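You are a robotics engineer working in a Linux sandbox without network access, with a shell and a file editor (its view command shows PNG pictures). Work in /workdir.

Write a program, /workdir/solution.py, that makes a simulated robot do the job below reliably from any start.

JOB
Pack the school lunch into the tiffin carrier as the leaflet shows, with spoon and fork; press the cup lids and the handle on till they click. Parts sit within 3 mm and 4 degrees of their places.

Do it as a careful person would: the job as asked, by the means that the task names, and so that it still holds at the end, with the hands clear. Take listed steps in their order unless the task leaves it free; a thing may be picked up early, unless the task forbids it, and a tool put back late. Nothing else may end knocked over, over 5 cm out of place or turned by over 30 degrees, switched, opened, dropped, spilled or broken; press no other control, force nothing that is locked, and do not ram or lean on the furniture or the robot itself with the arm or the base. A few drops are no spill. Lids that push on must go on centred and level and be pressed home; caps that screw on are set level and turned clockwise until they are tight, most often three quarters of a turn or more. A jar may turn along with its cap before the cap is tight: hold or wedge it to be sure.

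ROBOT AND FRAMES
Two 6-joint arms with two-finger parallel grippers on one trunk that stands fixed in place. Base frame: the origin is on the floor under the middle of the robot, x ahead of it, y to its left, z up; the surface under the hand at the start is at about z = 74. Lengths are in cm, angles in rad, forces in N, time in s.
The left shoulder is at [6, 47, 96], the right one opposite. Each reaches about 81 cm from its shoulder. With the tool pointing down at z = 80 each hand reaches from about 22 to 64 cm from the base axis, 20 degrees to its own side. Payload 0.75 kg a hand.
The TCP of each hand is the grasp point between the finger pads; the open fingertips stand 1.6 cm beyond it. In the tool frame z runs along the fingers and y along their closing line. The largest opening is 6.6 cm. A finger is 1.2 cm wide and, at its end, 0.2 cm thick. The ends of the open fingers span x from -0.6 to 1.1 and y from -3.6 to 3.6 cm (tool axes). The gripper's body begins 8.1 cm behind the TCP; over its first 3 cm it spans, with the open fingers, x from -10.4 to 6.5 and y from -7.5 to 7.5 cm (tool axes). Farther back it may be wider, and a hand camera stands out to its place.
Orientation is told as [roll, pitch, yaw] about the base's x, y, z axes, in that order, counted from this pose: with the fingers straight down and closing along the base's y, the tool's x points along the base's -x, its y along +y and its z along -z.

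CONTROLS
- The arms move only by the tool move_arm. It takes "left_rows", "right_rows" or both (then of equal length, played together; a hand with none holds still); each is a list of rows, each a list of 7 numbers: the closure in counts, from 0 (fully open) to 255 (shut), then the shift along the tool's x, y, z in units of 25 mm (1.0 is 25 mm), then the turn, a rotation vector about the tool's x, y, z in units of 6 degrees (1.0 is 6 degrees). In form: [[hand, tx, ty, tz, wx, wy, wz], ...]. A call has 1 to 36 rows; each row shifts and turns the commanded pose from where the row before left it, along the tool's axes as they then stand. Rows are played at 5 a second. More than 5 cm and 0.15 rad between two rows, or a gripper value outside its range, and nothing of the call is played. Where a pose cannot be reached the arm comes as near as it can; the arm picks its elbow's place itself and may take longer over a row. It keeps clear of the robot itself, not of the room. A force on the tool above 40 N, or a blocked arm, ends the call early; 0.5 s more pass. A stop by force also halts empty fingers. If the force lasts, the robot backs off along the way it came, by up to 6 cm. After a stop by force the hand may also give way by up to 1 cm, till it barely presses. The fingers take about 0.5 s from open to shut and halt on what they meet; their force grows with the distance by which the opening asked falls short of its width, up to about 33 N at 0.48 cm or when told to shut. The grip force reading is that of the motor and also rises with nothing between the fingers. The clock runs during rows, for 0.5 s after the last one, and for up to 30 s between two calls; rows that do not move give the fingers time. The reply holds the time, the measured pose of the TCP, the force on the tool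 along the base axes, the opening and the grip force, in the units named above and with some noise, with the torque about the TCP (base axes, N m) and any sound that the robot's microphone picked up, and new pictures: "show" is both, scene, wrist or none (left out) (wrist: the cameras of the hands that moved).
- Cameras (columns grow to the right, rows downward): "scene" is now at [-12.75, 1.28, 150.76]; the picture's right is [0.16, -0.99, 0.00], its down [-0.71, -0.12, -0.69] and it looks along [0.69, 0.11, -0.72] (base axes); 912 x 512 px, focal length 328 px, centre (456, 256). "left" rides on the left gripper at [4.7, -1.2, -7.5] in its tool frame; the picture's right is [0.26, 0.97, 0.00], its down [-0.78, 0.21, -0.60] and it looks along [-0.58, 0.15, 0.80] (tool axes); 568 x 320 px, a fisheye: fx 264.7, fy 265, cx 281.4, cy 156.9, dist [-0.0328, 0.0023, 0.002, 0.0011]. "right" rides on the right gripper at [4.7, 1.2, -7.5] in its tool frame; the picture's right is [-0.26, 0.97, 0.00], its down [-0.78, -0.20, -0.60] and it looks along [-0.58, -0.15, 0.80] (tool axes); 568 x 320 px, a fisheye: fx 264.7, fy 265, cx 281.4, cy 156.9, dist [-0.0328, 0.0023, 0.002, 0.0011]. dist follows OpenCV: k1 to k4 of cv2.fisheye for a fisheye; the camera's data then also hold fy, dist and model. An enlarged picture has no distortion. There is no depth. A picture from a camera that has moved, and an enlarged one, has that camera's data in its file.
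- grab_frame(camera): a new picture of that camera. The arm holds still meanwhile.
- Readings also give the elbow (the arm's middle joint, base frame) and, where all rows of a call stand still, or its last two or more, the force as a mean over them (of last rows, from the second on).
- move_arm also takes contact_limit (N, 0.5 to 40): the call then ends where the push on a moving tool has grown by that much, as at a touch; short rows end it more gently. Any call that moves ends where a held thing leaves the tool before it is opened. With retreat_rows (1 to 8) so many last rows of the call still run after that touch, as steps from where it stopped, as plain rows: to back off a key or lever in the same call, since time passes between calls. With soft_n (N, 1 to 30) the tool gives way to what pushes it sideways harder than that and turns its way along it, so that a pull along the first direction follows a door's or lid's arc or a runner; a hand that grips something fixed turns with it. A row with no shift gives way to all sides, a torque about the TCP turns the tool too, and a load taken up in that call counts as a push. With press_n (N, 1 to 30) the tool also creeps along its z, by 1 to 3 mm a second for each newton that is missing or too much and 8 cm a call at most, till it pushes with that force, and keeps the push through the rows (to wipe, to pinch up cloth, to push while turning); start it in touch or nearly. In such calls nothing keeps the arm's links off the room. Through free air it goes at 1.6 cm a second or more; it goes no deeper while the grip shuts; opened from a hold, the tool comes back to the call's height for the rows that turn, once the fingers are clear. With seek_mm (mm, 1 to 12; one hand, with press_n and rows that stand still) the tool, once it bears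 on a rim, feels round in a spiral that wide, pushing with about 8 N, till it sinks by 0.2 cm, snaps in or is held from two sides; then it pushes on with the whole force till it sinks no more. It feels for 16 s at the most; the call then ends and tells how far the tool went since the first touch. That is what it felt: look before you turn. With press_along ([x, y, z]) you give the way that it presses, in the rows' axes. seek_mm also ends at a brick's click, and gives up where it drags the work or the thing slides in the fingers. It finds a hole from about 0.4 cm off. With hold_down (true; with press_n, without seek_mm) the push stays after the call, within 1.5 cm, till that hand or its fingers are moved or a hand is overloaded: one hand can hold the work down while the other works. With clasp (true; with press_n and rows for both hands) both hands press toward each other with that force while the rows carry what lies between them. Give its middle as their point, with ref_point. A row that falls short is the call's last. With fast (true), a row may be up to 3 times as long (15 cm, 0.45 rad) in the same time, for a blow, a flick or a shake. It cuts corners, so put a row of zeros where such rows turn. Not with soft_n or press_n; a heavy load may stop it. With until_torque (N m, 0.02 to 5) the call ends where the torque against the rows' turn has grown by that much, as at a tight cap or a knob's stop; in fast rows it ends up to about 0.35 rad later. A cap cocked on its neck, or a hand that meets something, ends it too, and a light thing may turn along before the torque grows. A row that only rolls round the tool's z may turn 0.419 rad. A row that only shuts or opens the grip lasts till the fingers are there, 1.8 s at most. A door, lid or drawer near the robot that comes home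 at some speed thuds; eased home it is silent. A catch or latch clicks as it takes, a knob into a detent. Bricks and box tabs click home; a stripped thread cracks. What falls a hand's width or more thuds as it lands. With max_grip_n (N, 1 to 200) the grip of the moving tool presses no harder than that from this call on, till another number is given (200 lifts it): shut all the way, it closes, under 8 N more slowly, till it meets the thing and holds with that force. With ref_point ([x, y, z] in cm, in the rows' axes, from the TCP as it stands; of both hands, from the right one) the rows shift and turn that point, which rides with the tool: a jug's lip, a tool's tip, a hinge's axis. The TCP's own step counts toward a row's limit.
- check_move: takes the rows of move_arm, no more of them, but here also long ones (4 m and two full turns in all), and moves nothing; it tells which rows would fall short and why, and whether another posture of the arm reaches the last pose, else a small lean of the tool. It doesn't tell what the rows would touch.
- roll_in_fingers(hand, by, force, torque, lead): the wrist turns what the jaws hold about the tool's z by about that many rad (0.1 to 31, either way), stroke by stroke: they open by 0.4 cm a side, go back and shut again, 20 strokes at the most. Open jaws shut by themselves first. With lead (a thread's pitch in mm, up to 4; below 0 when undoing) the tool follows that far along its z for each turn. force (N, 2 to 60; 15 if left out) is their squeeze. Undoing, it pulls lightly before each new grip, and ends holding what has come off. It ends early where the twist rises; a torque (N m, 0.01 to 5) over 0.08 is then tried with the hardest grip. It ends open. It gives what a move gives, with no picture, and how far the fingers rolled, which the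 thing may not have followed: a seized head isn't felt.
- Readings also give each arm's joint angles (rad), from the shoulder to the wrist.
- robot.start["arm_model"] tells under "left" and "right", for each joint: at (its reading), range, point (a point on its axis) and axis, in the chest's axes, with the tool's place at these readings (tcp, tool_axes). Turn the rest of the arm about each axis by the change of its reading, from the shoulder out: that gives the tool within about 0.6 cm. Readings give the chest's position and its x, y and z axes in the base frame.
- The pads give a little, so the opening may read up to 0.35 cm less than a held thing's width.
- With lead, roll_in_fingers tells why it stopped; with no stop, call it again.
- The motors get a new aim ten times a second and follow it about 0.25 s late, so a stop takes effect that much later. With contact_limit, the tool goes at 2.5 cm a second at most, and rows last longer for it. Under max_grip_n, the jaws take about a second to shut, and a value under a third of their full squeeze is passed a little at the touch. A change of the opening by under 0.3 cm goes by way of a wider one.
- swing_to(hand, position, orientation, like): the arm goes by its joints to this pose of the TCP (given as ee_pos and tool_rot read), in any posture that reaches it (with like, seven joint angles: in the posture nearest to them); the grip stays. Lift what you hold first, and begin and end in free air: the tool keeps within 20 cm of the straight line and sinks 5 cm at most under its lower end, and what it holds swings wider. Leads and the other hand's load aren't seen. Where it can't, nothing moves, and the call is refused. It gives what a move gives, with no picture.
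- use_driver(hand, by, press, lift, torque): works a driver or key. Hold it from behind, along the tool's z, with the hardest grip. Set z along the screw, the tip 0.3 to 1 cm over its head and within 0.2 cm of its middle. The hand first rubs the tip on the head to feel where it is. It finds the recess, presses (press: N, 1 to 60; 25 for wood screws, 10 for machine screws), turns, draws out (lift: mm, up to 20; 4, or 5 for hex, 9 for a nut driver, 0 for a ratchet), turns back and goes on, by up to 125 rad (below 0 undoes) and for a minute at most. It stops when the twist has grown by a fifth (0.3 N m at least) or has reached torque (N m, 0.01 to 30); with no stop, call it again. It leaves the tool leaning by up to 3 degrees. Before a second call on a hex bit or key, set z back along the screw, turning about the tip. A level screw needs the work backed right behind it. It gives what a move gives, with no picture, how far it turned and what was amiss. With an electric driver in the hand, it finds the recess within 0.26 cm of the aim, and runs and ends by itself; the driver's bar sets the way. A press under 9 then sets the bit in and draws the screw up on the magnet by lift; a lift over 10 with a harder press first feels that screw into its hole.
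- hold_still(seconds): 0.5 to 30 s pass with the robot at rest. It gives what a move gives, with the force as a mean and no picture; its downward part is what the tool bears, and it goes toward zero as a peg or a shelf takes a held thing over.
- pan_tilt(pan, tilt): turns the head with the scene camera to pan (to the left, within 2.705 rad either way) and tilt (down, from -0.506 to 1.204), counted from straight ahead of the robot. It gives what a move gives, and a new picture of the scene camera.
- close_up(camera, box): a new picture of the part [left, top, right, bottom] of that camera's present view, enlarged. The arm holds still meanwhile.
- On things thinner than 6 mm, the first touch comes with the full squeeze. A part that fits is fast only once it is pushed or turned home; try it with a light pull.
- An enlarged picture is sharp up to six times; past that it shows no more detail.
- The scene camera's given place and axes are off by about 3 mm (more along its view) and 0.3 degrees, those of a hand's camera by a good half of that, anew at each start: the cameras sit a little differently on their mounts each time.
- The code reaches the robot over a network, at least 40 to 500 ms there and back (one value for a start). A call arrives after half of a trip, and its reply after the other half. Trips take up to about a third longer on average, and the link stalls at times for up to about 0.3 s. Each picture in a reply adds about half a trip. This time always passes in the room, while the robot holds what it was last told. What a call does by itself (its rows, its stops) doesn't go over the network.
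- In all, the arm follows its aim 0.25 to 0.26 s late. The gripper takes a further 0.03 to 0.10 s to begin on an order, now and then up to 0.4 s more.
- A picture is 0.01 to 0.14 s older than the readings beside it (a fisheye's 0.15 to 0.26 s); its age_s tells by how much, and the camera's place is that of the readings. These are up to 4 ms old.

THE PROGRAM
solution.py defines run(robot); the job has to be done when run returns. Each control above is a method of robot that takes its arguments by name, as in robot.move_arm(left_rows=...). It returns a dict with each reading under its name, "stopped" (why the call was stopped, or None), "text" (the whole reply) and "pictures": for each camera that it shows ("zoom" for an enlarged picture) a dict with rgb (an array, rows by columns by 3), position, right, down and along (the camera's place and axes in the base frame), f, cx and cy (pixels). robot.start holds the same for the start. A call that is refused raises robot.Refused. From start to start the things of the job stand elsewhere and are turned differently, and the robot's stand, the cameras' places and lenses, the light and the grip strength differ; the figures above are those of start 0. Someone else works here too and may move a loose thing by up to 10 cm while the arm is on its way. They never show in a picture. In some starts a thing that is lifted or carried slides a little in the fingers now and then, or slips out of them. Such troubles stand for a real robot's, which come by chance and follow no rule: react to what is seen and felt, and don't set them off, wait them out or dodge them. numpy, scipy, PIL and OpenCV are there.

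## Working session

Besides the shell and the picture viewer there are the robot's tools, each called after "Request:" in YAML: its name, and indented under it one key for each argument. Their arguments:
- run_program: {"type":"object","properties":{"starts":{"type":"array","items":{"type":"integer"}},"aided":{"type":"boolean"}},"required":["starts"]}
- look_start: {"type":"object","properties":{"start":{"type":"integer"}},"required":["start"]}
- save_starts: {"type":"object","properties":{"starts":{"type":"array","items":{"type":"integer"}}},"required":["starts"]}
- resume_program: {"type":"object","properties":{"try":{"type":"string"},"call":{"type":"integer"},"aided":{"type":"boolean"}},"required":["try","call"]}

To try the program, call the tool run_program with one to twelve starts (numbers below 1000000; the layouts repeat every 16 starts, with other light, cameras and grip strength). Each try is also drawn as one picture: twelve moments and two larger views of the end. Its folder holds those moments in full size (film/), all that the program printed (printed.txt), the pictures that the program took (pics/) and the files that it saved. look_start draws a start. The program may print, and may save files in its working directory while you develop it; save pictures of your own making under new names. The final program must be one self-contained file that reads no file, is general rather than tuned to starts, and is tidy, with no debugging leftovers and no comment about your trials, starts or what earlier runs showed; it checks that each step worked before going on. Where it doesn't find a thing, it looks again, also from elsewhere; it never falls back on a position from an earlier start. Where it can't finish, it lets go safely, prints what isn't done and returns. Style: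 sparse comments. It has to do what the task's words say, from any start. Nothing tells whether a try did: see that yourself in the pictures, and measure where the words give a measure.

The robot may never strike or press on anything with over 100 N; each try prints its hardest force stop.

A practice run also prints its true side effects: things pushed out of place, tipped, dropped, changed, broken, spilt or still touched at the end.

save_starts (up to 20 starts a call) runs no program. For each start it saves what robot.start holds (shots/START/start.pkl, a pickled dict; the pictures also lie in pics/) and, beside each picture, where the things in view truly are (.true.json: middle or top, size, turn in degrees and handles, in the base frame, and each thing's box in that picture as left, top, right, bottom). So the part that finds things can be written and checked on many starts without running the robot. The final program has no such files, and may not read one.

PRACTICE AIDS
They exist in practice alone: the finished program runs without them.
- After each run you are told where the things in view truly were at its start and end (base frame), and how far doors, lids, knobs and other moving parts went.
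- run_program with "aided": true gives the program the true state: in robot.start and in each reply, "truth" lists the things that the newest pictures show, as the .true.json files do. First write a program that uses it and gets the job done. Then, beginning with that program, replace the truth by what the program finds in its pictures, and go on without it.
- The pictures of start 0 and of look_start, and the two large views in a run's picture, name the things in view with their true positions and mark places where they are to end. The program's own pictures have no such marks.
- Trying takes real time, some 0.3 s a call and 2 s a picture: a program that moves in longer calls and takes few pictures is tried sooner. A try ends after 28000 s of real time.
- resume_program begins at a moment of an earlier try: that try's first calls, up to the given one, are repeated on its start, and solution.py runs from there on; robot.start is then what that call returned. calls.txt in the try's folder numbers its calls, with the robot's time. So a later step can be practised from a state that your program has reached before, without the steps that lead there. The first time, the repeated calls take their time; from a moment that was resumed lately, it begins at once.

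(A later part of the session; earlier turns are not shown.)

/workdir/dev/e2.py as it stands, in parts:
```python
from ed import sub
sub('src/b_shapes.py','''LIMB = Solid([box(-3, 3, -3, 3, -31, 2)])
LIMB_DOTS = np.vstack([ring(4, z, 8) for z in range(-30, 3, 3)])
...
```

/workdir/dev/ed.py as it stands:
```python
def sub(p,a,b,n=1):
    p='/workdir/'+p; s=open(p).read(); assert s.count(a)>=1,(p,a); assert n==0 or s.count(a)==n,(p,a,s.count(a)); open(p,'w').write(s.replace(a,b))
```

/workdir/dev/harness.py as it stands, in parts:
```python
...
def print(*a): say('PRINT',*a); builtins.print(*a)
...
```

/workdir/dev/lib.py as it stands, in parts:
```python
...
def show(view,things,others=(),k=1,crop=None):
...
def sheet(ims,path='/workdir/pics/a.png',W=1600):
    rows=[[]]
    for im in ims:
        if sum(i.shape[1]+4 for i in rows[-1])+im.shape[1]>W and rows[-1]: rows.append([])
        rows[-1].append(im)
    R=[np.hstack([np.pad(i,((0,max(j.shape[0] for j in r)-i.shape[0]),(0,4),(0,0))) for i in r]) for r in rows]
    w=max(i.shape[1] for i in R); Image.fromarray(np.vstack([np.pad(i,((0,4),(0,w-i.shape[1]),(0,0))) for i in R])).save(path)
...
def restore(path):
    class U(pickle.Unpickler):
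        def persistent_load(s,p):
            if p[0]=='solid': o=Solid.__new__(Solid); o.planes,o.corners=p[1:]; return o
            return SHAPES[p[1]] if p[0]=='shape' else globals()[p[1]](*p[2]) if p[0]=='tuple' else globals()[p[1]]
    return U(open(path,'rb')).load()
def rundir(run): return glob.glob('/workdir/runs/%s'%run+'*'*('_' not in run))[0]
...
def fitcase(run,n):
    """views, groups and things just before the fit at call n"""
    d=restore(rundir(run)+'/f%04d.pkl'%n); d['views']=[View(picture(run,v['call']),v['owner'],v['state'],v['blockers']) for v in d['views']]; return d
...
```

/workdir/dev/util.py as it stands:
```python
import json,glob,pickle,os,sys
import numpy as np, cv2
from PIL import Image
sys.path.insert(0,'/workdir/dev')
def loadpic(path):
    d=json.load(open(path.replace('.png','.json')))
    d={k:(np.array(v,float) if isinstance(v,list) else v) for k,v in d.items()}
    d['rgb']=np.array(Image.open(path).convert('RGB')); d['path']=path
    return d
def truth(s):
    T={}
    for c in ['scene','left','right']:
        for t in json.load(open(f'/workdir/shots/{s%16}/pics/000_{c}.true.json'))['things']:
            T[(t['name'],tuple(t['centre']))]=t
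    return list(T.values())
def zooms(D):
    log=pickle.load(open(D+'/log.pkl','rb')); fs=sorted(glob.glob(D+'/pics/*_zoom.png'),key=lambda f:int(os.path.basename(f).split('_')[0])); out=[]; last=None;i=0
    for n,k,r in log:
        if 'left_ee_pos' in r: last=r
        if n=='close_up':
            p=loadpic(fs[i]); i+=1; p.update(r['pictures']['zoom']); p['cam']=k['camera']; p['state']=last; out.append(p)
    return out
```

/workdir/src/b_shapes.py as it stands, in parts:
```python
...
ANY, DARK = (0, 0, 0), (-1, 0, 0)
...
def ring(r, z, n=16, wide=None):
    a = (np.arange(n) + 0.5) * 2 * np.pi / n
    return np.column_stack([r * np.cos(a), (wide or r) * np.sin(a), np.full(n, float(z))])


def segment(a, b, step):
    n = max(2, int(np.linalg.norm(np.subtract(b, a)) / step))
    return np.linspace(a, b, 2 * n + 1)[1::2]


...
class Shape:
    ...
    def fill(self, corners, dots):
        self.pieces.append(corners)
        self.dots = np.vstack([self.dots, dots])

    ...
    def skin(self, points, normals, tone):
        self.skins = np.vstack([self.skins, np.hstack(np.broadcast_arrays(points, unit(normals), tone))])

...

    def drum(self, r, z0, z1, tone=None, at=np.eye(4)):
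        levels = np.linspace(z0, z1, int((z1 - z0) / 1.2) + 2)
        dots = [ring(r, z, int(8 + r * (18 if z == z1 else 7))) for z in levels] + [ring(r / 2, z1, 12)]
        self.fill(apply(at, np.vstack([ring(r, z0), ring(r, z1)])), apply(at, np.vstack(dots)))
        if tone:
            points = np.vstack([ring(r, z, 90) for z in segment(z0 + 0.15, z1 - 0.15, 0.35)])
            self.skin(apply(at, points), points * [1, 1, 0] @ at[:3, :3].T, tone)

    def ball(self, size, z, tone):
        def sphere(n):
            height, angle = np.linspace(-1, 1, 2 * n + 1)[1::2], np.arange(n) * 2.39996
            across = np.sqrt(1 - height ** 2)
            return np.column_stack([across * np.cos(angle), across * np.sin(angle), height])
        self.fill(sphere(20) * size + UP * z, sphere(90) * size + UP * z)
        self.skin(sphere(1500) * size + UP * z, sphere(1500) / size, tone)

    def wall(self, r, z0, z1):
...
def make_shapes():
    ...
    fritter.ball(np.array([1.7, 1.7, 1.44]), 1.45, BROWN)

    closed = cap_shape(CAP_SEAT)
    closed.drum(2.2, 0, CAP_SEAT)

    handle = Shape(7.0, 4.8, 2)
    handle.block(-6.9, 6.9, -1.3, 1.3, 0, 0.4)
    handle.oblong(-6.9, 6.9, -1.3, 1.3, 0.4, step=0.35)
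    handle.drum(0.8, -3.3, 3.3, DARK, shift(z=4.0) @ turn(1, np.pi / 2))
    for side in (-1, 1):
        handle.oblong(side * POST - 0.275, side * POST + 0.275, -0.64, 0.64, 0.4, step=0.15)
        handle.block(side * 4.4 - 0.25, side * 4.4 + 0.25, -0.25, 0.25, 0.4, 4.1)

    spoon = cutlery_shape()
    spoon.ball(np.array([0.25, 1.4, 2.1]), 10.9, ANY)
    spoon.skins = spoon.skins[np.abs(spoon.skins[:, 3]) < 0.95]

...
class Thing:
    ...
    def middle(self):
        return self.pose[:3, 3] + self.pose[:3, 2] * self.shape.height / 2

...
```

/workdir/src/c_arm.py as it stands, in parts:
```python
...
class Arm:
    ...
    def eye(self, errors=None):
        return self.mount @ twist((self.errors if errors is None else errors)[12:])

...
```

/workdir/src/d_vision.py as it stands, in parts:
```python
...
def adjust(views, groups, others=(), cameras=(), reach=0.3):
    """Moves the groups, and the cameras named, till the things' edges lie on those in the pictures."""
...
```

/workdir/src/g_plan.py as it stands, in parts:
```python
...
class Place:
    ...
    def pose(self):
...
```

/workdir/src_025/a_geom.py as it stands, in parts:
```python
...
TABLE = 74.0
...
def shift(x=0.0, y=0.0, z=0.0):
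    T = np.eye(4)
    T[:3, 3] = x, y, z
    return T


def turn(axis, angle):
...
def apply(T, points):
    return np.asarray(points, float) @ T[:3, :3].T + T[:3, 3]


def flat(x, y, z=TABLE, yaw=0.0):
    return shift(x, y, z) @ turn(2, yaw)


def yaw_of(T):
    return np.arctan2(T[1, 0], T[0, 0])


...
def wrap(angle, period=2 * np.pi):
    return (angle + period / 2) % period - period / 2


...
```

```bash
cd /workdir; cat > dev/t85.py <<'E'
from lib import *
run=sys.argv[1]
for f in sorted(glob.glob(rundir(run)+'/f*.pkl')):
    n=int(f[-8:-4])
    if not int(sys.argv[2])<=n<=int(sys.argv[3]): continue
    d=restore(f); T={t['name']:t for t in d['truth']}
    H=T.get('carrier handle'); F=T.get('tiffin carrier frame')
    h=[t for t in d['things'] if t.kind=='handle'][0]; fr=[t for t in d['things'] if t.kind=='frame'][0]
    if not H or not F: continue
    y=yaw_of(fr.pose)+wrap(np.radians(F['yaw'])-yaw_of(fr.pose),np.pi)
    Q=inv(flat(*F['centre'][:2],TABLE,y))
    print(n,'true rel',apply(Q,H['centre']),'tilt',H['tilt'],'yaw %.1f'%np.degrees(wrap(np.radians(H['yaw'])-y,np.pi)),'mine rel (before fit)',apply(inv(fr.pose),h.middle()),'| true',H['centre'],'mine',h.middle(),'frame',F['centre'][:2],fr.pose[:2,3])
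E
cd dev; export OMP_NUM_THREADS=1 OPENBLAS_NUM_THREADS=1; python3 t85.py 027_start40 626 830; cat ../src/g_plan.py
```

```text
628 true rel [-17.41  -1.09   2.4 ] tilt 0 yaw -15.0 mine rel (before fit) [-17.45  -1.16   2.4 ] | true [33.5, 19.2, 76.4] mine [33.15 19.09 76.39] frame [50.7, 22.1] [50.37 22.08]
630 true rel [-17.41  -1.09   2.4 ] tilt 0 yaw -15.0 mine rel (before fit) [-17.44  -1.18   2.4 ] | true [33.5, 19.2, 76.4] mine [33.15 19.07 76.39] frame [50.7, 22.1] [50.37 22.08]
637 true rel [-17.41  -1.09   8.9 ] tilt 1 yaw -15.0 mine rel (before fit) [-17.47  -1.15   8.89] | true [33.5, 19.2, 82.9] mine [33.12 19.1  82.88] frame [50.7, 22.1] [50.37 22.08]
641 true rel [-0.13 -0.29 23.5 ] tilt 1 yaw 0.0 mine rel (before fit) [ 0.01 -0.19 23.39] | true [50.6, 21.8, 97.5] mine [50.4  21.89 97.38] frame [50.7, 22.1] [50.37 22.08]
648 true rel [-0.32 -0.17 22.5 ] tilt 0 yaw 0.0 mine rel (before fit) [-0.02 -0.09 22.27] | true [50.4, 21.9, 96.5] mine [50.37 21.98 96.27] frame [50.7, 22.1] [50.37 22.07]
653 true rel [-0.41 -0.06 22.1 ] tilt 0 yaw 0.0 mine rel (before fit) [ 0.08 -0.04 21.89] | true [50.3, 22.0, 96.1] mine [50.46 22.03 95.88] frame [50.7, 22.1] [50.37 22.06]
656 true rel [-0.41 -0.06 22.8 ] tilt 1 yaw 0.0 mine rel (before fit) [-0.    0.05 22.56] | true [50.3, 22.0, 96.8] mine [50.37 22.11 96.56] frame [50.7, 22.1] [50.38 22.06]
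661 true rel [-0.62 -0.14 22.1 ] tilt 0 yaw 0.0 mine rel (before fit) [ 0.06 -0.08 21.86] | true [50.1, 21.9, 96.1] mine [50.31 21.95 95.86] frame [50.7, 22.1] [50.24 22.02]
665 true rel [-0.32 -0.17 22.5 ] tilt 0 yaw 0.0 mine rel (before fit) [ 0.2  -0.06 22.3 ] | true [50.4, 21.9, 96.5] mine [50.57 22.02 96.29] frame [50.7, 22.1] [50.37 22.07]
672 true rel [-0.42 -0.16 22.1 ] tilt 0 yaw 0.0 mine rel (before fit) [ 0.17 -0.1  21.81] | true [50.3, 21.9, 96.1] mine [50.55 21.98 95.81] frame [50.7, 22.1] [50.37 22.06]
676 true rel [-0.61 -0.04 22.9 ] tilt 1 yaw 0.0 mine rel (before fit) [-0.11 -0.   22.59] | true [50.1, 22.0, 96.9] mine [50.27 22.04 96.59] frame [50.7, 22.1] [50.38 22.06]
680 true rel [-0.61 -0.04 22.1 ] tilt 0 yaw 0.0 mine rel (before fit) [-0.03 -0.02 21.81] | true [50.1, 22.0, 96.1] mine [50.35 22.04 95.81] frame [50.7, 22.1] [50.37 22.06]
683 true rel [-0.61 -0.04 22.9 ] tilt 1 yaw 0.0 mine rel (before fit) [-0.06  0.04 22.63] | true [50.1, 22.0, 96.9] mine [50.31 22.1  96.63] frame [50.7, 22.1] [50.37 22.07]
692 true rel [-0.7   0.07 22.  ] tilt 1 yaw 0.0 mine rel (before fit) [ 0.06  0.12 21.71] | true [50.0, 22.1, 96.0] mine [50.29 22.14 95.7 ] frame [50.7, 22.1] [50.24 22.02]
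696 true rel [-0.52 -0.15 22.8 ] tilt 1 yaw 1.0 mine rel (before fit) [ 0.1  -0.09 22.49] | true [50.2, 21.9, 96.8] mine [50.44 21.98 96.48] frame [50.7, 22.1] [50.33 22.06]
701 true rel [-0.73 -0.23 21.9 ] tilt 1 yaw 0.0 mine rel (before fit) [-0.05 -0.24 21.68] | true [50.0, 21.8, 95.9] mine [50.33 21.83 95.68] frame [50.7, 22.1] [50.35 22.07]
705 true rel [-0.48  0.25 22.8 ] tilt 2 yaw 0.0 mine rel (before fit) [ 0.18  0.29 22.46] | true [50.2, 22.3, 96.8] mine [50.51 22.37 96.46] frame [50.7, 22.1] [50.37 22.07]
710 true rel [-0.5   0.05 22.1 ] tilt 0 yaw 1.0 mine rel (before fit) [ 0.26  0.16 21.82] | true [50.2, 22.1, 96.1] mine [50.48 22.21 95.82] frame [50.7, 22.1] [50.24 22.02]
714 true rel [-0.72 -0.13 22.8 ] tilt 1 yaw 1.0 mine rel (before fit) [-0.08 -0.06 22.52] | true [50.0, 21.9, 96.8] mine [50.24 21.98 96.51] frame [50.7, 22.1] [50.31 22.05]
718 true rel [-0.74 -0.32 21.8 ] tilt 3 yaw 0.0 mine rel (before fit) [-0.02 -0.24 21.46] | true [50.0, 21.7, 95.8] mine [50.37 21.82 95.46] frame [50.7, 22.1] [50.37 22.06]
730 true rel [-1.24 -0.27 21.1 ] tilt 12 yaw 1.0 mine rel (before fit) [ 0.   0.  20.6] | true [49.5, 21.7, 95.1] mine [50.37 22.05 94.6 ] frame [50.7, 22.1] [50.37 22.05]
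744 true rel [-0.94 -0.3  21.1 ] tilt 12 yaw 1.0 mine rel (before fit) [ 0.2  -0.14 20.6 ] | true [49.8, 21.7, 95.1] mine [50.58 21.97 94.6 ] frame [50.7, 22.1] [50.36 22.09]
748 true rel [-0.94 -0.3  21.1 ] tilt 12 yaw 1.0 mine rel (before fit) [ 0.35 -0.19 20.59] | true [49.8, 21.7, 95.1] mine [50.74 21.91 94.59] frame [50.7, 22.1] [50.37 22.07]
750 true rel [-0.94 -0.3  21.1 ] tilt 12 yaw 1.0 mine rel (before fit) [ 0.35 -0.19 20.59] | true [49.8, 21.7, 95.1] mine [50.68 21.89 94.59] frame [50.7, 22.1] [50.3  22.04]
757 true rel [-0.93 -0.2  23.4 ] tilt 12 yaw 1.0 mine rel (before fit) [ 0.31 -0.2  22.91] | true [49.8, 21.8, 97.4] mine [50.64 21.88 96.9 ] frame [50.7, 22.1] [50.3  22.04]
760 true rel [-1.2   0.03 22.6 ] tilt 6 yaw 1.0 mine rel (before fit) [ 0.04  0.11 22.38] | true [49.5, 22.0, 96.6] mine [50.33 22.16 96.38] frame [50.7, 22.1] [50.3  22.04]
765 true rel [-1.02 -0.09 21.5 ] tilt 6 yaw 2.0 mine rel (before fit) [ 0.04 -0.08 21.24] | true [49.7, 21.9, 95.5] mine [50.37 21.97 95.23] frame [50.7, 22.1] [50.32 22.05]
777 true rel [-1.03 -0.19 21.1 ] tilt 12 yaw 2.0 mine rel (before fit) [ 0.   0.  20.6] | true [49.7, 21.8, 95.1] mine [50.36 22.06 94.6 ] frame [50.7, 22.1] [50.36 22.06]
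790 true rel [-0.83 -0.21 21.  ] tilt 12 yaw 1.0 mine rel (before fit) [ 0.12  0.03 20.6 ] | true [49.9, 21.8, 95.0] mine [50.48 22.15 94.6 ] frame [50.7, 22.1] [50.36 22.11]
794 true rel [-0.83 -0.21 21.  ] tilt 12 yaw 1.0 mine rel (before fit) [ 0.45 -0.14 20.57] | true [49.9, 21.8, 95.0] mine [50.82 21.96 94.57] frame [50.7, 22.1] [50.36 22.05]
796 true rel [-0.83 -0.21 21.  ] tilt 12 yaw 1.0 mine rel (before fit) [ 0.45 -0.14 20.57] | true [49.9, 21.8, 95.0] mine [50.74 21.93 94.57] frame [50.7, 22.1] [50.28 22.03]
802 true rel [-1.03 -0.19 23.1 ] tilt 12 yaw 1.0 mine rel (before fit) [ 0.48 -0.14 22.61] | true [49.7, 21.8, 97.1] mine [50.78 21.94 96.6 ] frame [50.7, 22.1] [50.28 22.03]
805 true rel [-1.52 -0.14 22.6 ] tilt 6 yaw 1.0 mine rel (before fit) [-0.09 -0.03 22.33] | true [49.2, 21.8, 96.6] mine [50.2  21.98 96.33] frame [50.7, 22.1] [50.28 22.03]
810 true rel [-1.31 -0.06 21.5 ] tilt 7 yaw 1.0 mine rel (before fit) [-0.07  0.05 21.07] | true [49.4, 21.9, 95.5] mine [50.23 22.09 95.06] frame [50.7, 22.1] [50.3  22.05]
822 true rel [-1.39  0.15 21.1 ] tilt 12 yaw 2.0 mine rel (before fit) [ 0.   0.  20.6] | true [49.3, 22.1, 95.1] mine [50.36 22.05 94.6 ] frame [50.7, 22.1] [50.36 22.05]
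826 true rel [-1.39  0.15 21.1 ] tilt 12 yaw 2.0 mine rel (before fit) [ 0.25  0.5  20.46] | true [49.3, 22.1, 95.1] mine [50.57 22.4  94.45] frame [50.7, 22.1] [50.37 21.88]
828 true rel [-1.39  0.15 21.1 ] tilt 12 yaw 2.0 mine rel (before fit) [ 0.25  0.5  20.46] | true [49.3, 22.1, 95.1] mine [50.46 22.55 94.45] frame [50.7, 22.1] [50.27 22.03]


# ---------------------------------------------------------------- planning

NO = -np.inf
CRUISE = 6.5
AROUND = tuple(range(0, 360, 10))
LEVERS = np.array([55, 55, 42, 14, 21, 12])
RANDOM = np.random.default_rng(0)


class Grip(NamedTuple):
    """How a kind of thing is pinched: where, how deep, from which sides, and with what force and play of the fingers."""
    z: float
    depth: float
    widths: tuple
    leans: tuple
    force: float = 200
    loose: float = 0.8
    angles: tuple = AROUND
    out: float = 0.0
    roll: float = 0.0
    cost: float = 0.0
    ahead: float = 0.0


def both(*leans):
    return *leans, *(-lean for lean in leans if lean)


def skimming(z, widths):
    """Grips on the edges of a piece that lies flat: a corner of each fingertip goes down to the table."""
    return [Grip(z, (widths[0] / 2 - 0.1 - 0.62 * np.cos(np.radians(lean))) / np.sin(np.radians(lean)), widths, both(lean),
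                 angles=(0, 180), cost=5 - lean / 25) for lean in (33, 36, 39, 42, 45, 50, 55, 65)]


RIM = [Grip(4.6, 1.0, (0.3, 0.3), both(0, 15, 30, 45), out=out) for out in (5.78, -5.78)]
CUP = [Grip(2.65, 0.55, (4.4, 4.4), both(0, 8, 13, 17, 21, 25, 40), 12, 0.35)]
STEEP = both(0, 15, 30, 33, 36, 39, 42, 45, 48, 51, 55, 60, 65, 75)
GRIPS = {"noodle tin": RIM, "plain tin": RIM, "divided tin": RIM, "stew cup": CUP, "sauce cup": CUP,
         "egg": [Grip(1.75, 0.45, (5.1, 4.1), both(0, 6, 10, 14, 18, 25, 35, 41, 45, 50), 7, 0.4, (0, 90, 180, 270)),
                 Grip(1.6, 0.45, (5.1, 4.1), both(0, 15, 25, 30, 35, 40, 45, 55), 7, 0.4, cost=0.9)],
         "cup lid": [Grip(0.95, 0.4, (5.0, 5.0), both(0, 8, 14, 20, 30, 40), 12, 0.4)],
         "closed cup": [Grip(3.4, 0.4, (5.0, 5.0), both(0, 8, 14, 20, 30), 12, 0.4)],
         "fritter": [Grip(1.6, 0.25, (3.35, 3.35), (15, 18, 22), 7, 0.35),
                     Grip(1.6, 0.25, (3.35, 3.35), (11, -15, -22, *both(0, 8, 30, 40, 50)), 7, 0.35, cost=0.6),
                     Grip(1.45, -0.15, (3.3, 3.3), (20, 25, 30), 7, 0.35, ahead=0.9, cost=1.2),
                     Grip(1.45, -0.2, (3.2, 3.2), (25, 30), 7, 0.35, ahead=1.05, cost=1.5),
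                     Grip(1.45, -0.2, (3.15, 3.15), (25, 30), 7, 0.35, ahead=1.15, cost=2.0),
                     Grip(1.45, -0.45, (3.2, 3.2), (15, 18, 20), 7, 0.35, ahead=0.7, cost=1.7),
                     Grip(1.45, -0.55, (3.15, 3.15), (11, 15, 18, 20), 7, 0.35, ahead=0.7, cost=2.3)],
         "frame": [Grip(16.5, 1.0, (0.3, 1.8), both(0, 15, 30, 45, 60), angles=(90, 270), out=out) for out in (POST, -POST)],
         "lid": [Grip(2.2, 0.45, (2.6, 2.6), both(0, 15, 30, 40, 50))],
         "handle": [Grip(4.0, 0.8, (1.6, 1.6), both(0, 15, 30, 40), angles=(0, 180), roll=roll, cost=2 * abs(roll))
                    for roll in both(0, 0.2, 0.4, 0.6)]
         + [Grip(4.0, 0.3, (1.6, 1.6), both(0, 15, 30), loose=3.6, angles=(0, 180), roll=roll, cost=3 * abs(roll))
            for roll in both(1.35, 1.45)],
         "spoon": [Grip(10.9, 0.7, (0.5, 2.8), STEEP, angles=(0, 180), cost=0.5),
                   Grip(11.6, 0.8, (0.5, 2.8), STEEP, loose=0.6, angles=(90, 270)), *skimming(10.2, (0.5, 2.8))],
         "fork": [Grip(10.9, 0.7, (0.25, 2.2), STEEP, angles=(0, 180), cost=0.5),
                  Grip(11.9, 0.7, (0.25, 2.2), STEEP, angles=(0, 180), cost=0.7),
                  Grip(11.9, 0.7, (0.25, 2.2), STEEP, loose=0.6, angles=(90, 270)), *skimming(10.6, (0.25, 2.2))]}


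class Hold:
    """One way to pinch a thing: the tool's pose in the thing's frame, and the gap of the fingers on it and before it."""
    back = 3.2

    def __init__(self, grip, lean, angle, play):
        lean, angle = np.radians([lean, angle])
        self.grip = grip
        self.tool = (turn(2, angle) @ shift(0, grip.out, grip.z) @ turn(0, grip.roll) @ turn(1, lean) @ DOWN
                     @ shift(grip.ahead - 0.3, 0, grip.depth - TIP))
        self.width = np.hypot(grip.widths[0] * np.sin(angle), grip.widths[1] * np.cos(angle))
        self.wide = min(FULL_GAP, self.width + play)

    def as_found(self, grip, slack=0.3):
        """The hold itself, or a copy that is put right if the thing sits otherwise in the fingers."""
        change = untwist(grip @ self.tool)
        if np.linalg.norm(change[:3]) < slack and np.linalg.norm(change[3:]) < 0.05:
            return self
        hold = copy.copy(self)
        hold.tool = inv(grip)
        return hold

    def approach(self, pose):
        """The tool's poses on the way to a thing: aloft, just before it, and on it."""
        near = pose @ self.tool @ shift(z=-self.back)
        return [shift(z=max(0, TABLE + CRUISE + TIP - near[2, 3])) @ near, near, pose @ self.tool]


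class Space:
    """What an arm has to keep clear of."""

    def __init__(self, world, arm, ignore=(), more=(), give=0.0):
        self.arm, self.give, self.wall, self.snags = arm, give, world.wall, world.snags
        world.loads()
        dots = [thing.dots() for thing in world.things if thing is not arm.load and thing not in ignore]
        for other in world.arms:
            if other is not arm:
                dots += [apply(pose, LIMB_DOTS if solid in (UPPER_ARM, FOREARM) else solid.corners) for solid, pose in other.body()]
        self.dots = np.vstack([world.clutter, *dots, *more]).astype(np.float32)
        self.tall = self.dots[self.dots[:, 2] > TABLE + 8]

    def room(self, q, gap):
        """How far the arm keeps from everything, less an allowance that grows behind the fingertips."""
        arm, solid = self.arm, self.arm.solid(gap)
        _, wrist, T = (arm.base(arm.errors) @ frame for frame in arm.chain(q + arm.errors[:6]))
        corners = apply(T, solid.corners)
        rooms = [3.0, (np.minimum(corners[:, 2] - TABLE, self.wall - corners[:, 1]) - 0.02 * (TIP - solid.corners[:, 2])).min(),
                 np.maximum(corners[:, 0] - 19, corners[:, 2] - 100).min()]
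        local = apply(inv(T), self.dots)
        local = local[(np.abs(local - [-2.4, 0, -10]) < [12, 11, 14.6]).all(1)]
        if len(local):
            rooms.append((solid.distance(local) - 0.02 * np.maximum(TIP - local[:, 2], 0)).min())
        if len(self.tall) and wrist[2, 3] < 114:
            rooms.append(FOREARM.distance(apply(inv(wrist), self.tall)).min())
        return min(rooms) + self.give

    def room_for(self, shape, pose):
        """How far a thing at this pose keeps from everything."""
        local = apply(inv(pose), self.dots)
        local = local[(np.abs(local - UP * shape.height / 2) < [shape.radius + 3, shape.radius + 3, shape.height / 2 + 3]).all(1)]
        return min(shape.hull.distance(local).min(initial=3.0), self.wall - apply(pose, shape.corners)[:, 1].max())

    def ease(self, stops):
        """A mark for a string of tool poses and gaps: 0 at best, NO if one is out of reach or touches."""
        joints = [self.arm.joints(T, max(0.17, 0.3 - self.give)) for T, _ in stops]
        if any(q is None for q in joints) or np.abs(np.diff(joints, axis=0)).max() > 1.0:
            return NO
        room = 1.0
        for q, (_, gap) in zip(joints, stops):
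            room = min(room, self.room(q, gap))
            if room < 0.03:
                return NO
        strain = max(0.6 * max(0, 0.6 + self.arm.crook - q[2]) + max(0, 0.55 - q[4]) + 0.05 * abs(q[3]) + 0.02 * abs(q[5])
                     for q in joints)
        snags = sum(np.linalg.norm(untwist(inv(snag) @ stops[0][0]) / np.repeat([2.5, 0.45], 3)) < 1 for snag in self.snags)
        return 0.136 - 0.15 / (room + 0.1) - strain - 0.5 * snags

    def upright(self, q):
        """Joint angles with the same wrist, at which a load that may spill stands upright."""
        arm = self.arm
        if not arm.load or arm.load.kind in ("spoon", "fork", "handle", "fritter"):
            return q
        wrist = arm.pose(q) @ shift(z=-arm.hand)
        up = (wrist @ arm.grip)[:3, 2]
        excess = max(0, np.arccos(np.clip(up[2], -1, 1)) - max(0.12, lean_of(arm.load.pose)))
        wrist[:3, :3] = cv2.Rodrigues(unit(np.cross(up, UP)) * excess)[0] @ wrist[:3, :3]
        return arm.joints(wrist @ shift(z=arm.hand), 0.2)

    def route(self, goal, gap, margin):
        """A free path of joint angles to the goal, and the room at each of its points; None if none is found."""
        arm, start = self.arm, self.arm.read_joints()

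        def measure(q):
            T = arm.pose(q)
            room, low = self.room(q, gap), apply(T, (0, 0, TIP))[2]
            if arm.load:
                room, low = min(room, self.room_for(arm.load.shape, T @ arm.grip)), apply(T @ arm.grip, arm.load.shape.corners)[:, 2].min()
            return T[:3, 3], room, low

        ends = [measure(start), measure(goal)]

        def walk(a, b):
            """As much of the direct way as is free."""
            way = []
            for share in np.linspace(0, 1, int(np.abs((b - a) * LEVERS).max() / 1.3) + 2)[1:]:
                q = b if share == 1 else self.upright(a + (b - a) * share)
                if q is None or np.abs(q - (way[-1][0] if way else a)).max() > 0.3:
                    return way, False
                place, room, low = measure(q)
                near = [(far, *end[1:]) for end in ends for far in [np.linalg.norm(place - end[0])] if far < 12]
                if (room < min([margin] + [tight - 0.25 * abs(tight) - 0.03 + 0.05 * margin * far for far, tight, _ in near])
                        or low < min([TABLE + CRUISE] + [end[2] for end in near]) - 0.6):
                    return way, False
                way.append((q, room))
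            return way, True

        trees = [[[start]], [[goal]]]
        corners = [start, goal] if walk(start, goal)[1] else None
        for tries in range(400):
            if corners:
                break
            scatter = min(1, 0.3 + tries / 60) * np.array([0.25, 0.35, 0.35, 0.5, 0.35, 0.6])
            aim = self.upright(start + (goal - start) * RANDOM.random() + scatter * (RANDOM.normal(size=6) - [0, 0.6, 0, 0, 0, 0]))
            branches = []
            for tree in trees if tries % 2 else trees[::-1]:
                if aim is None or not arm.easy(aim):
                    break
                branch = min(tree, key=lambda branch: np.linalg.norm((branch[-1] - aim) * LEVERS))
                way, whole = walk(branch[-1], aim)
                if not way:
                    break
                aim = way[-1][0] if whole else way[len(way) * 2 // 3][0]
                tree.append(branch + [aim])
                branches.append(tree[-1])
            else:
                if whole:
                    out, back = branches if tries % 2 else branches[::-1]
                    corners = out + back[-2::-1]
        if not corners:
            return None
        path, at = [], 0
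        while at < len(corners) - 1:
            for to in range(len(corners) - 1, at, -1):
                way, whole = walk(corners[at], corners[to])
                if whole:
                    break
            path += way + [(corners[to], 1.0)] * (not whole)
            at = to
        return [q for q, _ in path], np.array([room for _, room in path])


class Entry(NamedTuple):
    """How a part gets to its place: from how high and from which sides, how deep it is guided, how far it may fall,
    and by what share it follows the part beneath where that is off the frame's axis."""
    rise: float
    sides: tuple = ()
    guide: float = 0.0
    drops: tuple = (0,)
    follows: float = 0.55
    clicks: bool = False


class Place:
    """Where a kind of thing is to stand: on the table, or in the frame and on the part in the place `base`."""

    def __init__(self, kind, offset, frame=None, base=None, entry=Entry(CRUISE)):
        self.kind, self.offset, self.frame, self.base, self.entry = kind, offset, frame, base, entry
        self.yaws = np.linspace(0, 2 * np.pi, SHAPES[kind].turns or len(AROUND), endpoint=False)
        self.thing = None
        self.filled = self.checked = self.near = False
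        self.tries = 0

    @property
    def pose(self):
        if not self.frame:
            return self.offset
        base, drift = self.base, np.eye(4)
        if base and base.filled:
            off = inv(self.frame.pose @ base.offset) @ base.thing.pose
            drift = flat(*self.entry.follows * np.array([*off[:2, 3], 0, base.thing.shape.askew(yaw_of(off))]))
        return self.frame.pose @ drift @ self.offset

    def close_by(self, thing):
        """The place as a thing enters it that is nearly there already; None for a thing that is farther off."""
        aside, height, lean, askew = self.error(thing)
        if aside > 0.8 or abs(height) > self.entry.guide + 0.6 or max(lean, abs(askew)) > 0.3:
            return None
        place = copy.copy(self)
        place.yaws, place.near = [yaw_of(inv(self.pose) @ thing.pose) - askew], True
        rise, drops = (0.35, (0, 0.2)) if self.entry.drops[0] else (self.entry.guide + 0.7, self.entry.drops)
        place.entry = self.entry._replace(rise=rise, sides=(), drops=drops)
        return place

    def error(self, thing):
        """How far the thing's middle is aside and above its place, and how far it leans and is turned."""
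        T, shape = inv(self.pose) @ thing.pose, thing.shape
        middle = apply(T, UP * shape.height / 2) - UP * shape.height / 2
        return np.hypot(*middle[:2]), middle[2], lean_of(T), shape.askew(yaw_of(T))

    def holds(self, thing):
        """Whether the thing sits well enough; the more tries it has taken, the less is asked beyond what the job does."""
        aside, height, lean, askew = self.error(thing)
        if self.entry.guide:
            return height + lean * min(thing.shape.radius, 5.8) < 0.35 + 0.1 * self.entry.guide and abs(askew) < 0.045 + 0.1 * (self.entry.guide > 1)
        leeway = 0.29 if self.entry.drops[0] else 0.18 + 0.02 * self.tries + 0.06 * self.checked
        return aside < leeway and max(lean, abs(askew)) < 0.055 + 0.01 * self.checked

    def way(self, yaw, side, drop):
        """The thing's poses on the way in."""
        over = self.pose @ shift(z=self.entry.rise)
        poses = [over @ shift(*side)] * bool(side) + [over, self.pose @ shift(z=drop)]
        return [pose @ turn(2, yaw) for pose in poses]

    def sides(self, space):
        """The offsets from which the thing can come in, each high enough to pass over what stands there."""
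        def free(side):
            poses = (self.pose @ shift(*np.multiply(side, share) + UP * self.entry.rise) for share in (1, 0.8, 0.6, 0.4))
            return all(space.room_for(SHAPES[self.kind], pose) > room for pose, room in zip(poses, (0.7, 0.5, 0.2, 0.1)))
        raised = [[(*side, z) for z in (0.4, 3, 8)] for side in self.entry.sides]
        return [next(filter(free, heights), heights[1]) for heights in raised] or [()]

    def best(self, space, hold):
        """The best mark, and the yaw, side and drop that give it."""
        best, loose = (NO, None), hold.width + hold.grip.loose
        for drop, yaw, side in itertools.product(self.entry.drops, self.yaws, self.sides(space)):
            if self.entry.drops[0] - drop > best[0]:
                way = yaw, side, drop
                tools = [pose @ hold.tool for pose in self.way(*way)]
                stops = [(tools[-1], loose), (tools[-1] @ shift(z=-hold.back), loose),
                         ((tools[-1] + tools[-2]) / 2, hold.width), *((T, hold.width) for T in tools[-2::-1])]
                best = max(best, (space.ease(stops) + self.entry.drops[0] - drop, way), key=first)
        return best


def choose_hold(space, thing, place=None, pose=None, lift=CRUISE, marks=None):
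    """The best mark, and the hold that gives it, for taking a thing from `pose` to a place."""
    pose, marks = thing.pose if pose is None else pose, {} if marks is None else marks
    plays = (0.55,) if place and place.near or thing.kind in FOOD and pose[2, 3] > TABLE + 1.2 else (0.55, 1.8)
    options = [(0.007 * abs(lean) + grip.cost + 0.5 * (play < 1), lean, play, grip)
               for grip in GRIPS[thing.kind] for lean in grip.leans for play in plays]
    best = NO, None
    for cost, lean, play, grip in sorted(options):
        if -cost <= best[0]:
            break
        picks = []
        for angle in grip.angles:
            hold = Hold(grip, lean, angle, play)
            stops = [(T, hold.wide) for T in hold.approach(pose)[::-1]] + [(shift(z=lift) @ pose @ hold.tool, hold.width)]
            picks.append((space.ease(stops), angle, hold))
        for mark, angle, hold in sorted(picks, key=first, reverse=True):
            if mark - cost <= best[0]:
                break
            key = place and (grip, lean, angle % (360 // len(place.yaws)))
            if key not in marks:
                marks[key] = place.best(space, hold)[0] if place else 0
            best = max(best, (mark - cost + marks[key], hold), key=first)
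    return best
```

```bash
cd /workdir/dev; export OMP_NUM_THREADS=1 OPENBLAS_NUM_THREADS=1; cat > t86.py <<'E'
from lib import *
ims=[]
for run,n in (('027_start40',630),('027_start40',653),('027_start40',765)):
    d=fitcase(run,n); h=[t for t in d['things'] if t.kind=='handle']
    for v in d['views']:
        adjust(d['views'],d['groups'],d['things'],[d['views'][0].owner],.3)
        ims.append(show(v,h,d['things'],k=2.2,crop=40))
sheet(ims,W=1900)
E
python3 t86.py
```

```text
Joints stick-slip (~0.7mm scatter); no injected noise. Fine-correct with the wrist joints only.
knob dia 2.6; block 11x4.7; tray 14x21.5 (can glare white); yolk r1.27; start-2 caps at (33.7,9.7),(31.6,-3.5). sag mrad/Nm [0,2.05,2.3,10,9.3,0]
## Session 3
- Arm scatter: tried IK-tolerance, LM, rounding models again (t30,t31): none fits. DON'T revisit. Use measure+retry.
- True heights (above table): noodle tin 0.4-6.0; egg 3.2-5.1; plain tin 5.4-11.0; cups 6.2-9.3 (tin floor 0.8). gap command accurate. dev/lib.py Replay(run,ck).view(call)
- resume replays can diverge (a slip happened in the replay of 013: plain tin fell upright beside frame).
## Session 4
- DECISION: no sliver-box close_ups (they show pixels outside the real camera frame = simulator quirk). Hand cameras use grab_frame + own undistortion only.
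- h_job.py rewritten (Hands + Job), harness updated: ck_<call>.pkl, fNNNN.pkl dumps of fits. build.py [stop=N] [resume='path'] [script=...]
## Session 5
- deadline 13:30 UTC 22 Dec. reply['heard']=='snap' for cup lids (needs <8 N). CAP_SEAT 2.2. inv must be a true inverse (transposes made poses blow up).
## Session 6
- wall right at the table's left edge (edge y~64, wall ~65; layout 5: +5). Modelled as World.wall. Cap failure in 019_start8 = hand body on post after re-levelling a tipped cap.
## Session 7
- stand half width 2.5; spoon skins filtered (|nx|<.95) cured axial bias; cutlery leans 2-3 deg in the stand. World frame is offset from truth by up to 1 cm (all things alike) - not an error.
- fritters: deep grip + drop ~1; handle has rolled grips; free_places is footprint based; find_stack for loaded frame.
```

View /workdir/pics/a.png

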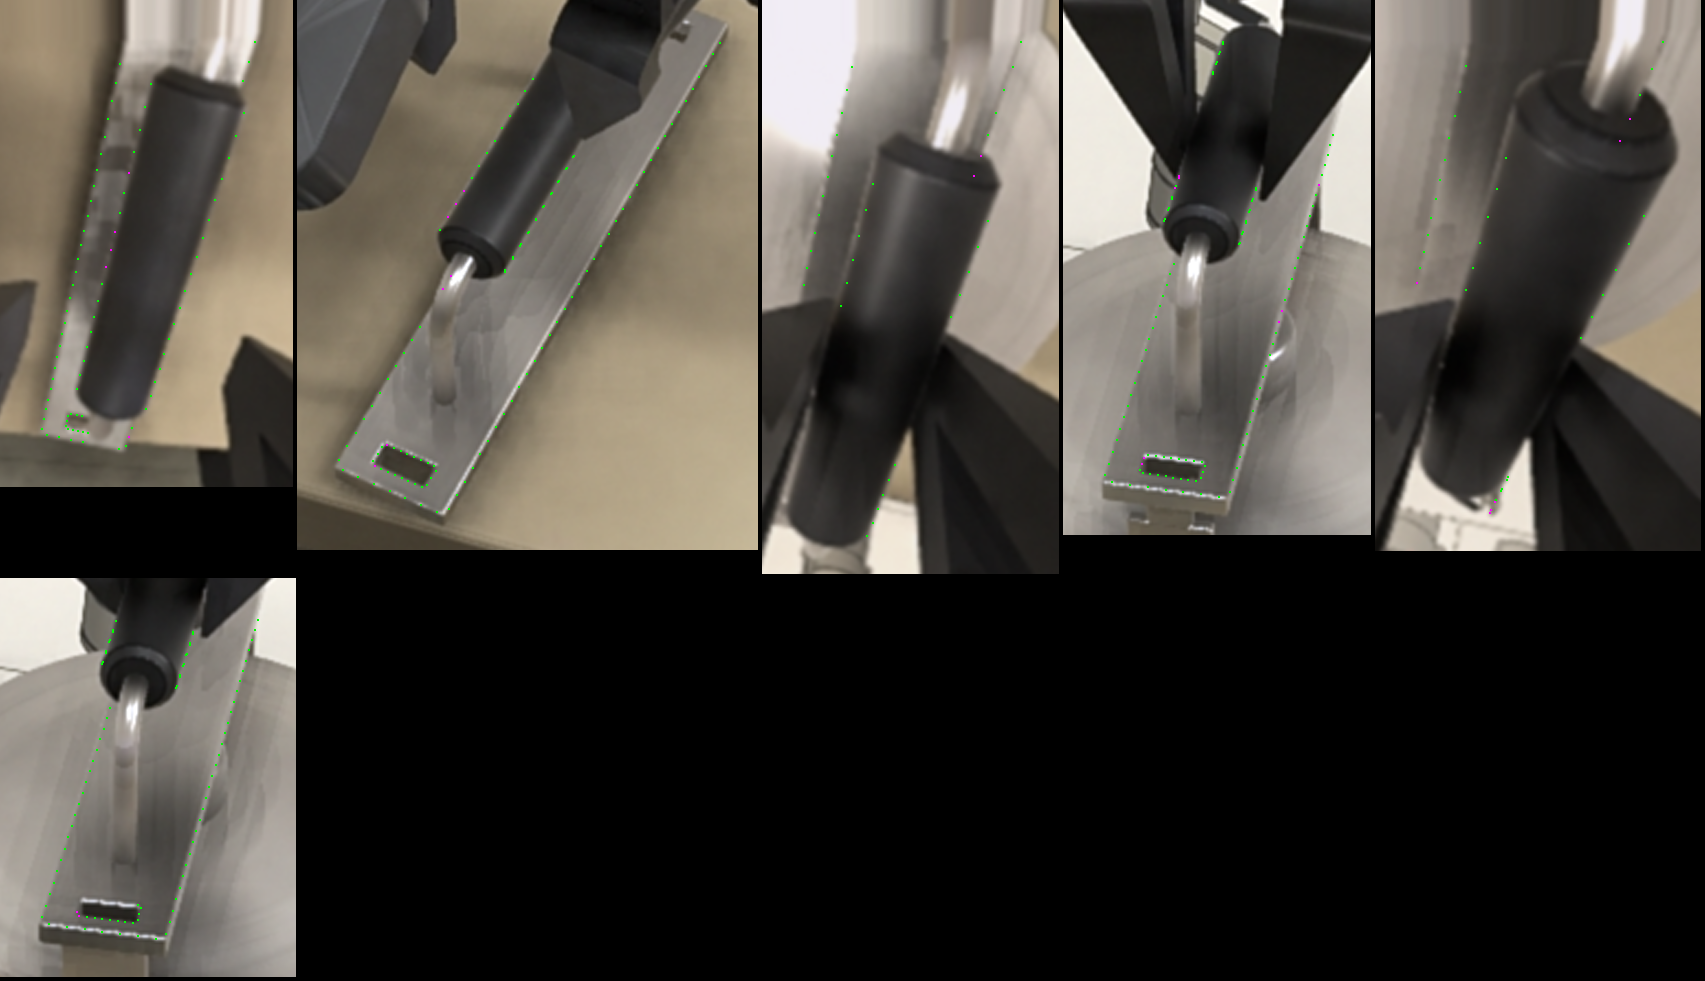

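```bash
cd /workdir/dev; export OMP_NUM_THREADS=1 OPENBLAS_NUM_THREADS=1; rm -rf ../src_027; cp -r ../src ../src_027; cat > /tmp/e1.py <<'E'
from ed import sub
sub('src/b_shapes.py','''    def drum(self, r, z0, z1, tone=None, at=np.eye(4)):
        levels = np.linspace(z0, z1, int((z1 - z0) / 1.2) + 2)
        dots = [ring(r, z, int(8 + r * (18 if z == z1 else 7))) for z in levels] + [ring(r / 2, z1, 12)]
        self.fill(apply(at, np.vstack([ring(r, z0), ring(r, z1)])), apply(at, np.vstack(dots)))
        if tone:
            points = np.vstack([ring(r, z, 90) for z in segment(z0 + 0.15, z1 - 0.15, 0.35)])
            self.skin(apply(at, points), points * [1, 1, 0] @ at[:3, :3].T, tone)
''','''    def drum(self, r, z0, z1, tone=None, at=np.eye(4)):
        levels = np.linspace(z0, z1, int((z1 - z0) / 1.2) + 2)
        dots = [ring(r, z, int(8 + r * (18 if z == z1 else 7))) for z in levels] + [ring(r / 2, z1, 12)]
        self.fill(apply(at, np.vstack([ring(r, z0), ring(r, z1)])), apply(at, np.vstack(dots)))
        if tone:
            points = np.vstack([ring(r, z, 90) for z in segment(z0 + 0.15, z1 - 0.15, 0.35)])
            self.skin(apply(at, points), points * [1, 1, 0] @ at[:3, :3].T, tone)

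    def rod(self, r, half, bevel, tone, at):
        """A drum with bevelled ends."""
        self.drum(r, bevel - half, half - bevel, tone, at)
        self.pieces[-1] = np.vstack([self.pieces[-1], *(apply(at, ring(r - bevel, z)) for z in (-half, half))])
        for side, tilt in itertools.product((-1, 1), np.arange(0.04, np.pi / 2, 0.08)):
            rim = ring(r, side * (half - bevel), 40) if tilt < np.pi / 4 else ring(r - bevel, side * half, 40)
            self.skin(apply(at, rim), ring(np.cos(tilt), side * np.sin(tilt), 40) @ at[:3, :3].T, tone)
''')
sub('src/b_shapes.py',"handle.drum(0.8, -3.3, 3.3, DARK, shift(z=4.0) @ turn(1, np.pi / 2))","handle.rod(0.8, 3.3, 0.2, DARK, shift(z=4.0) @ turn(1, np.pi / 2))")
E
PYTHONPATH=. python3 /tmp/e1.py; python3 t86.py; grep -l "PUT handle" ../runs/*/log.txt | tr '\n' ' '
```

```text
../runs/020_start0/log.txt ../runs/020_start5/log.txt ../runs/020_start8/log.txt ../runs/021_start0/log.txt ../runs/022_start11/log.txt ../runs/022_start2/log.txt ../runs/022_start3/log.txt ../runs/022_start4/log.txt ../runs/022_start7/log.txt ../runs/023_start12/log.txt ../runs/023_start6/log.txt ../runs/023_start8/log.txt ../runs/023_start9/log.txt ../runs/025_start14/log.txt ../runs/025_start15/log.txt ../runs/025_start2/log.txt ../runs/025_start5/log.txt ../runs/026_start18/log.txt ../runs/026_start29/log.txt ../runs/027_start33/log.txt ../runs/027_start34/log.txt ../runs/027_start35/log.txt ../runs/027_start38/log.txt ../runs/027_start40/log.txt ../runs/027_start45/log.txt 
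```

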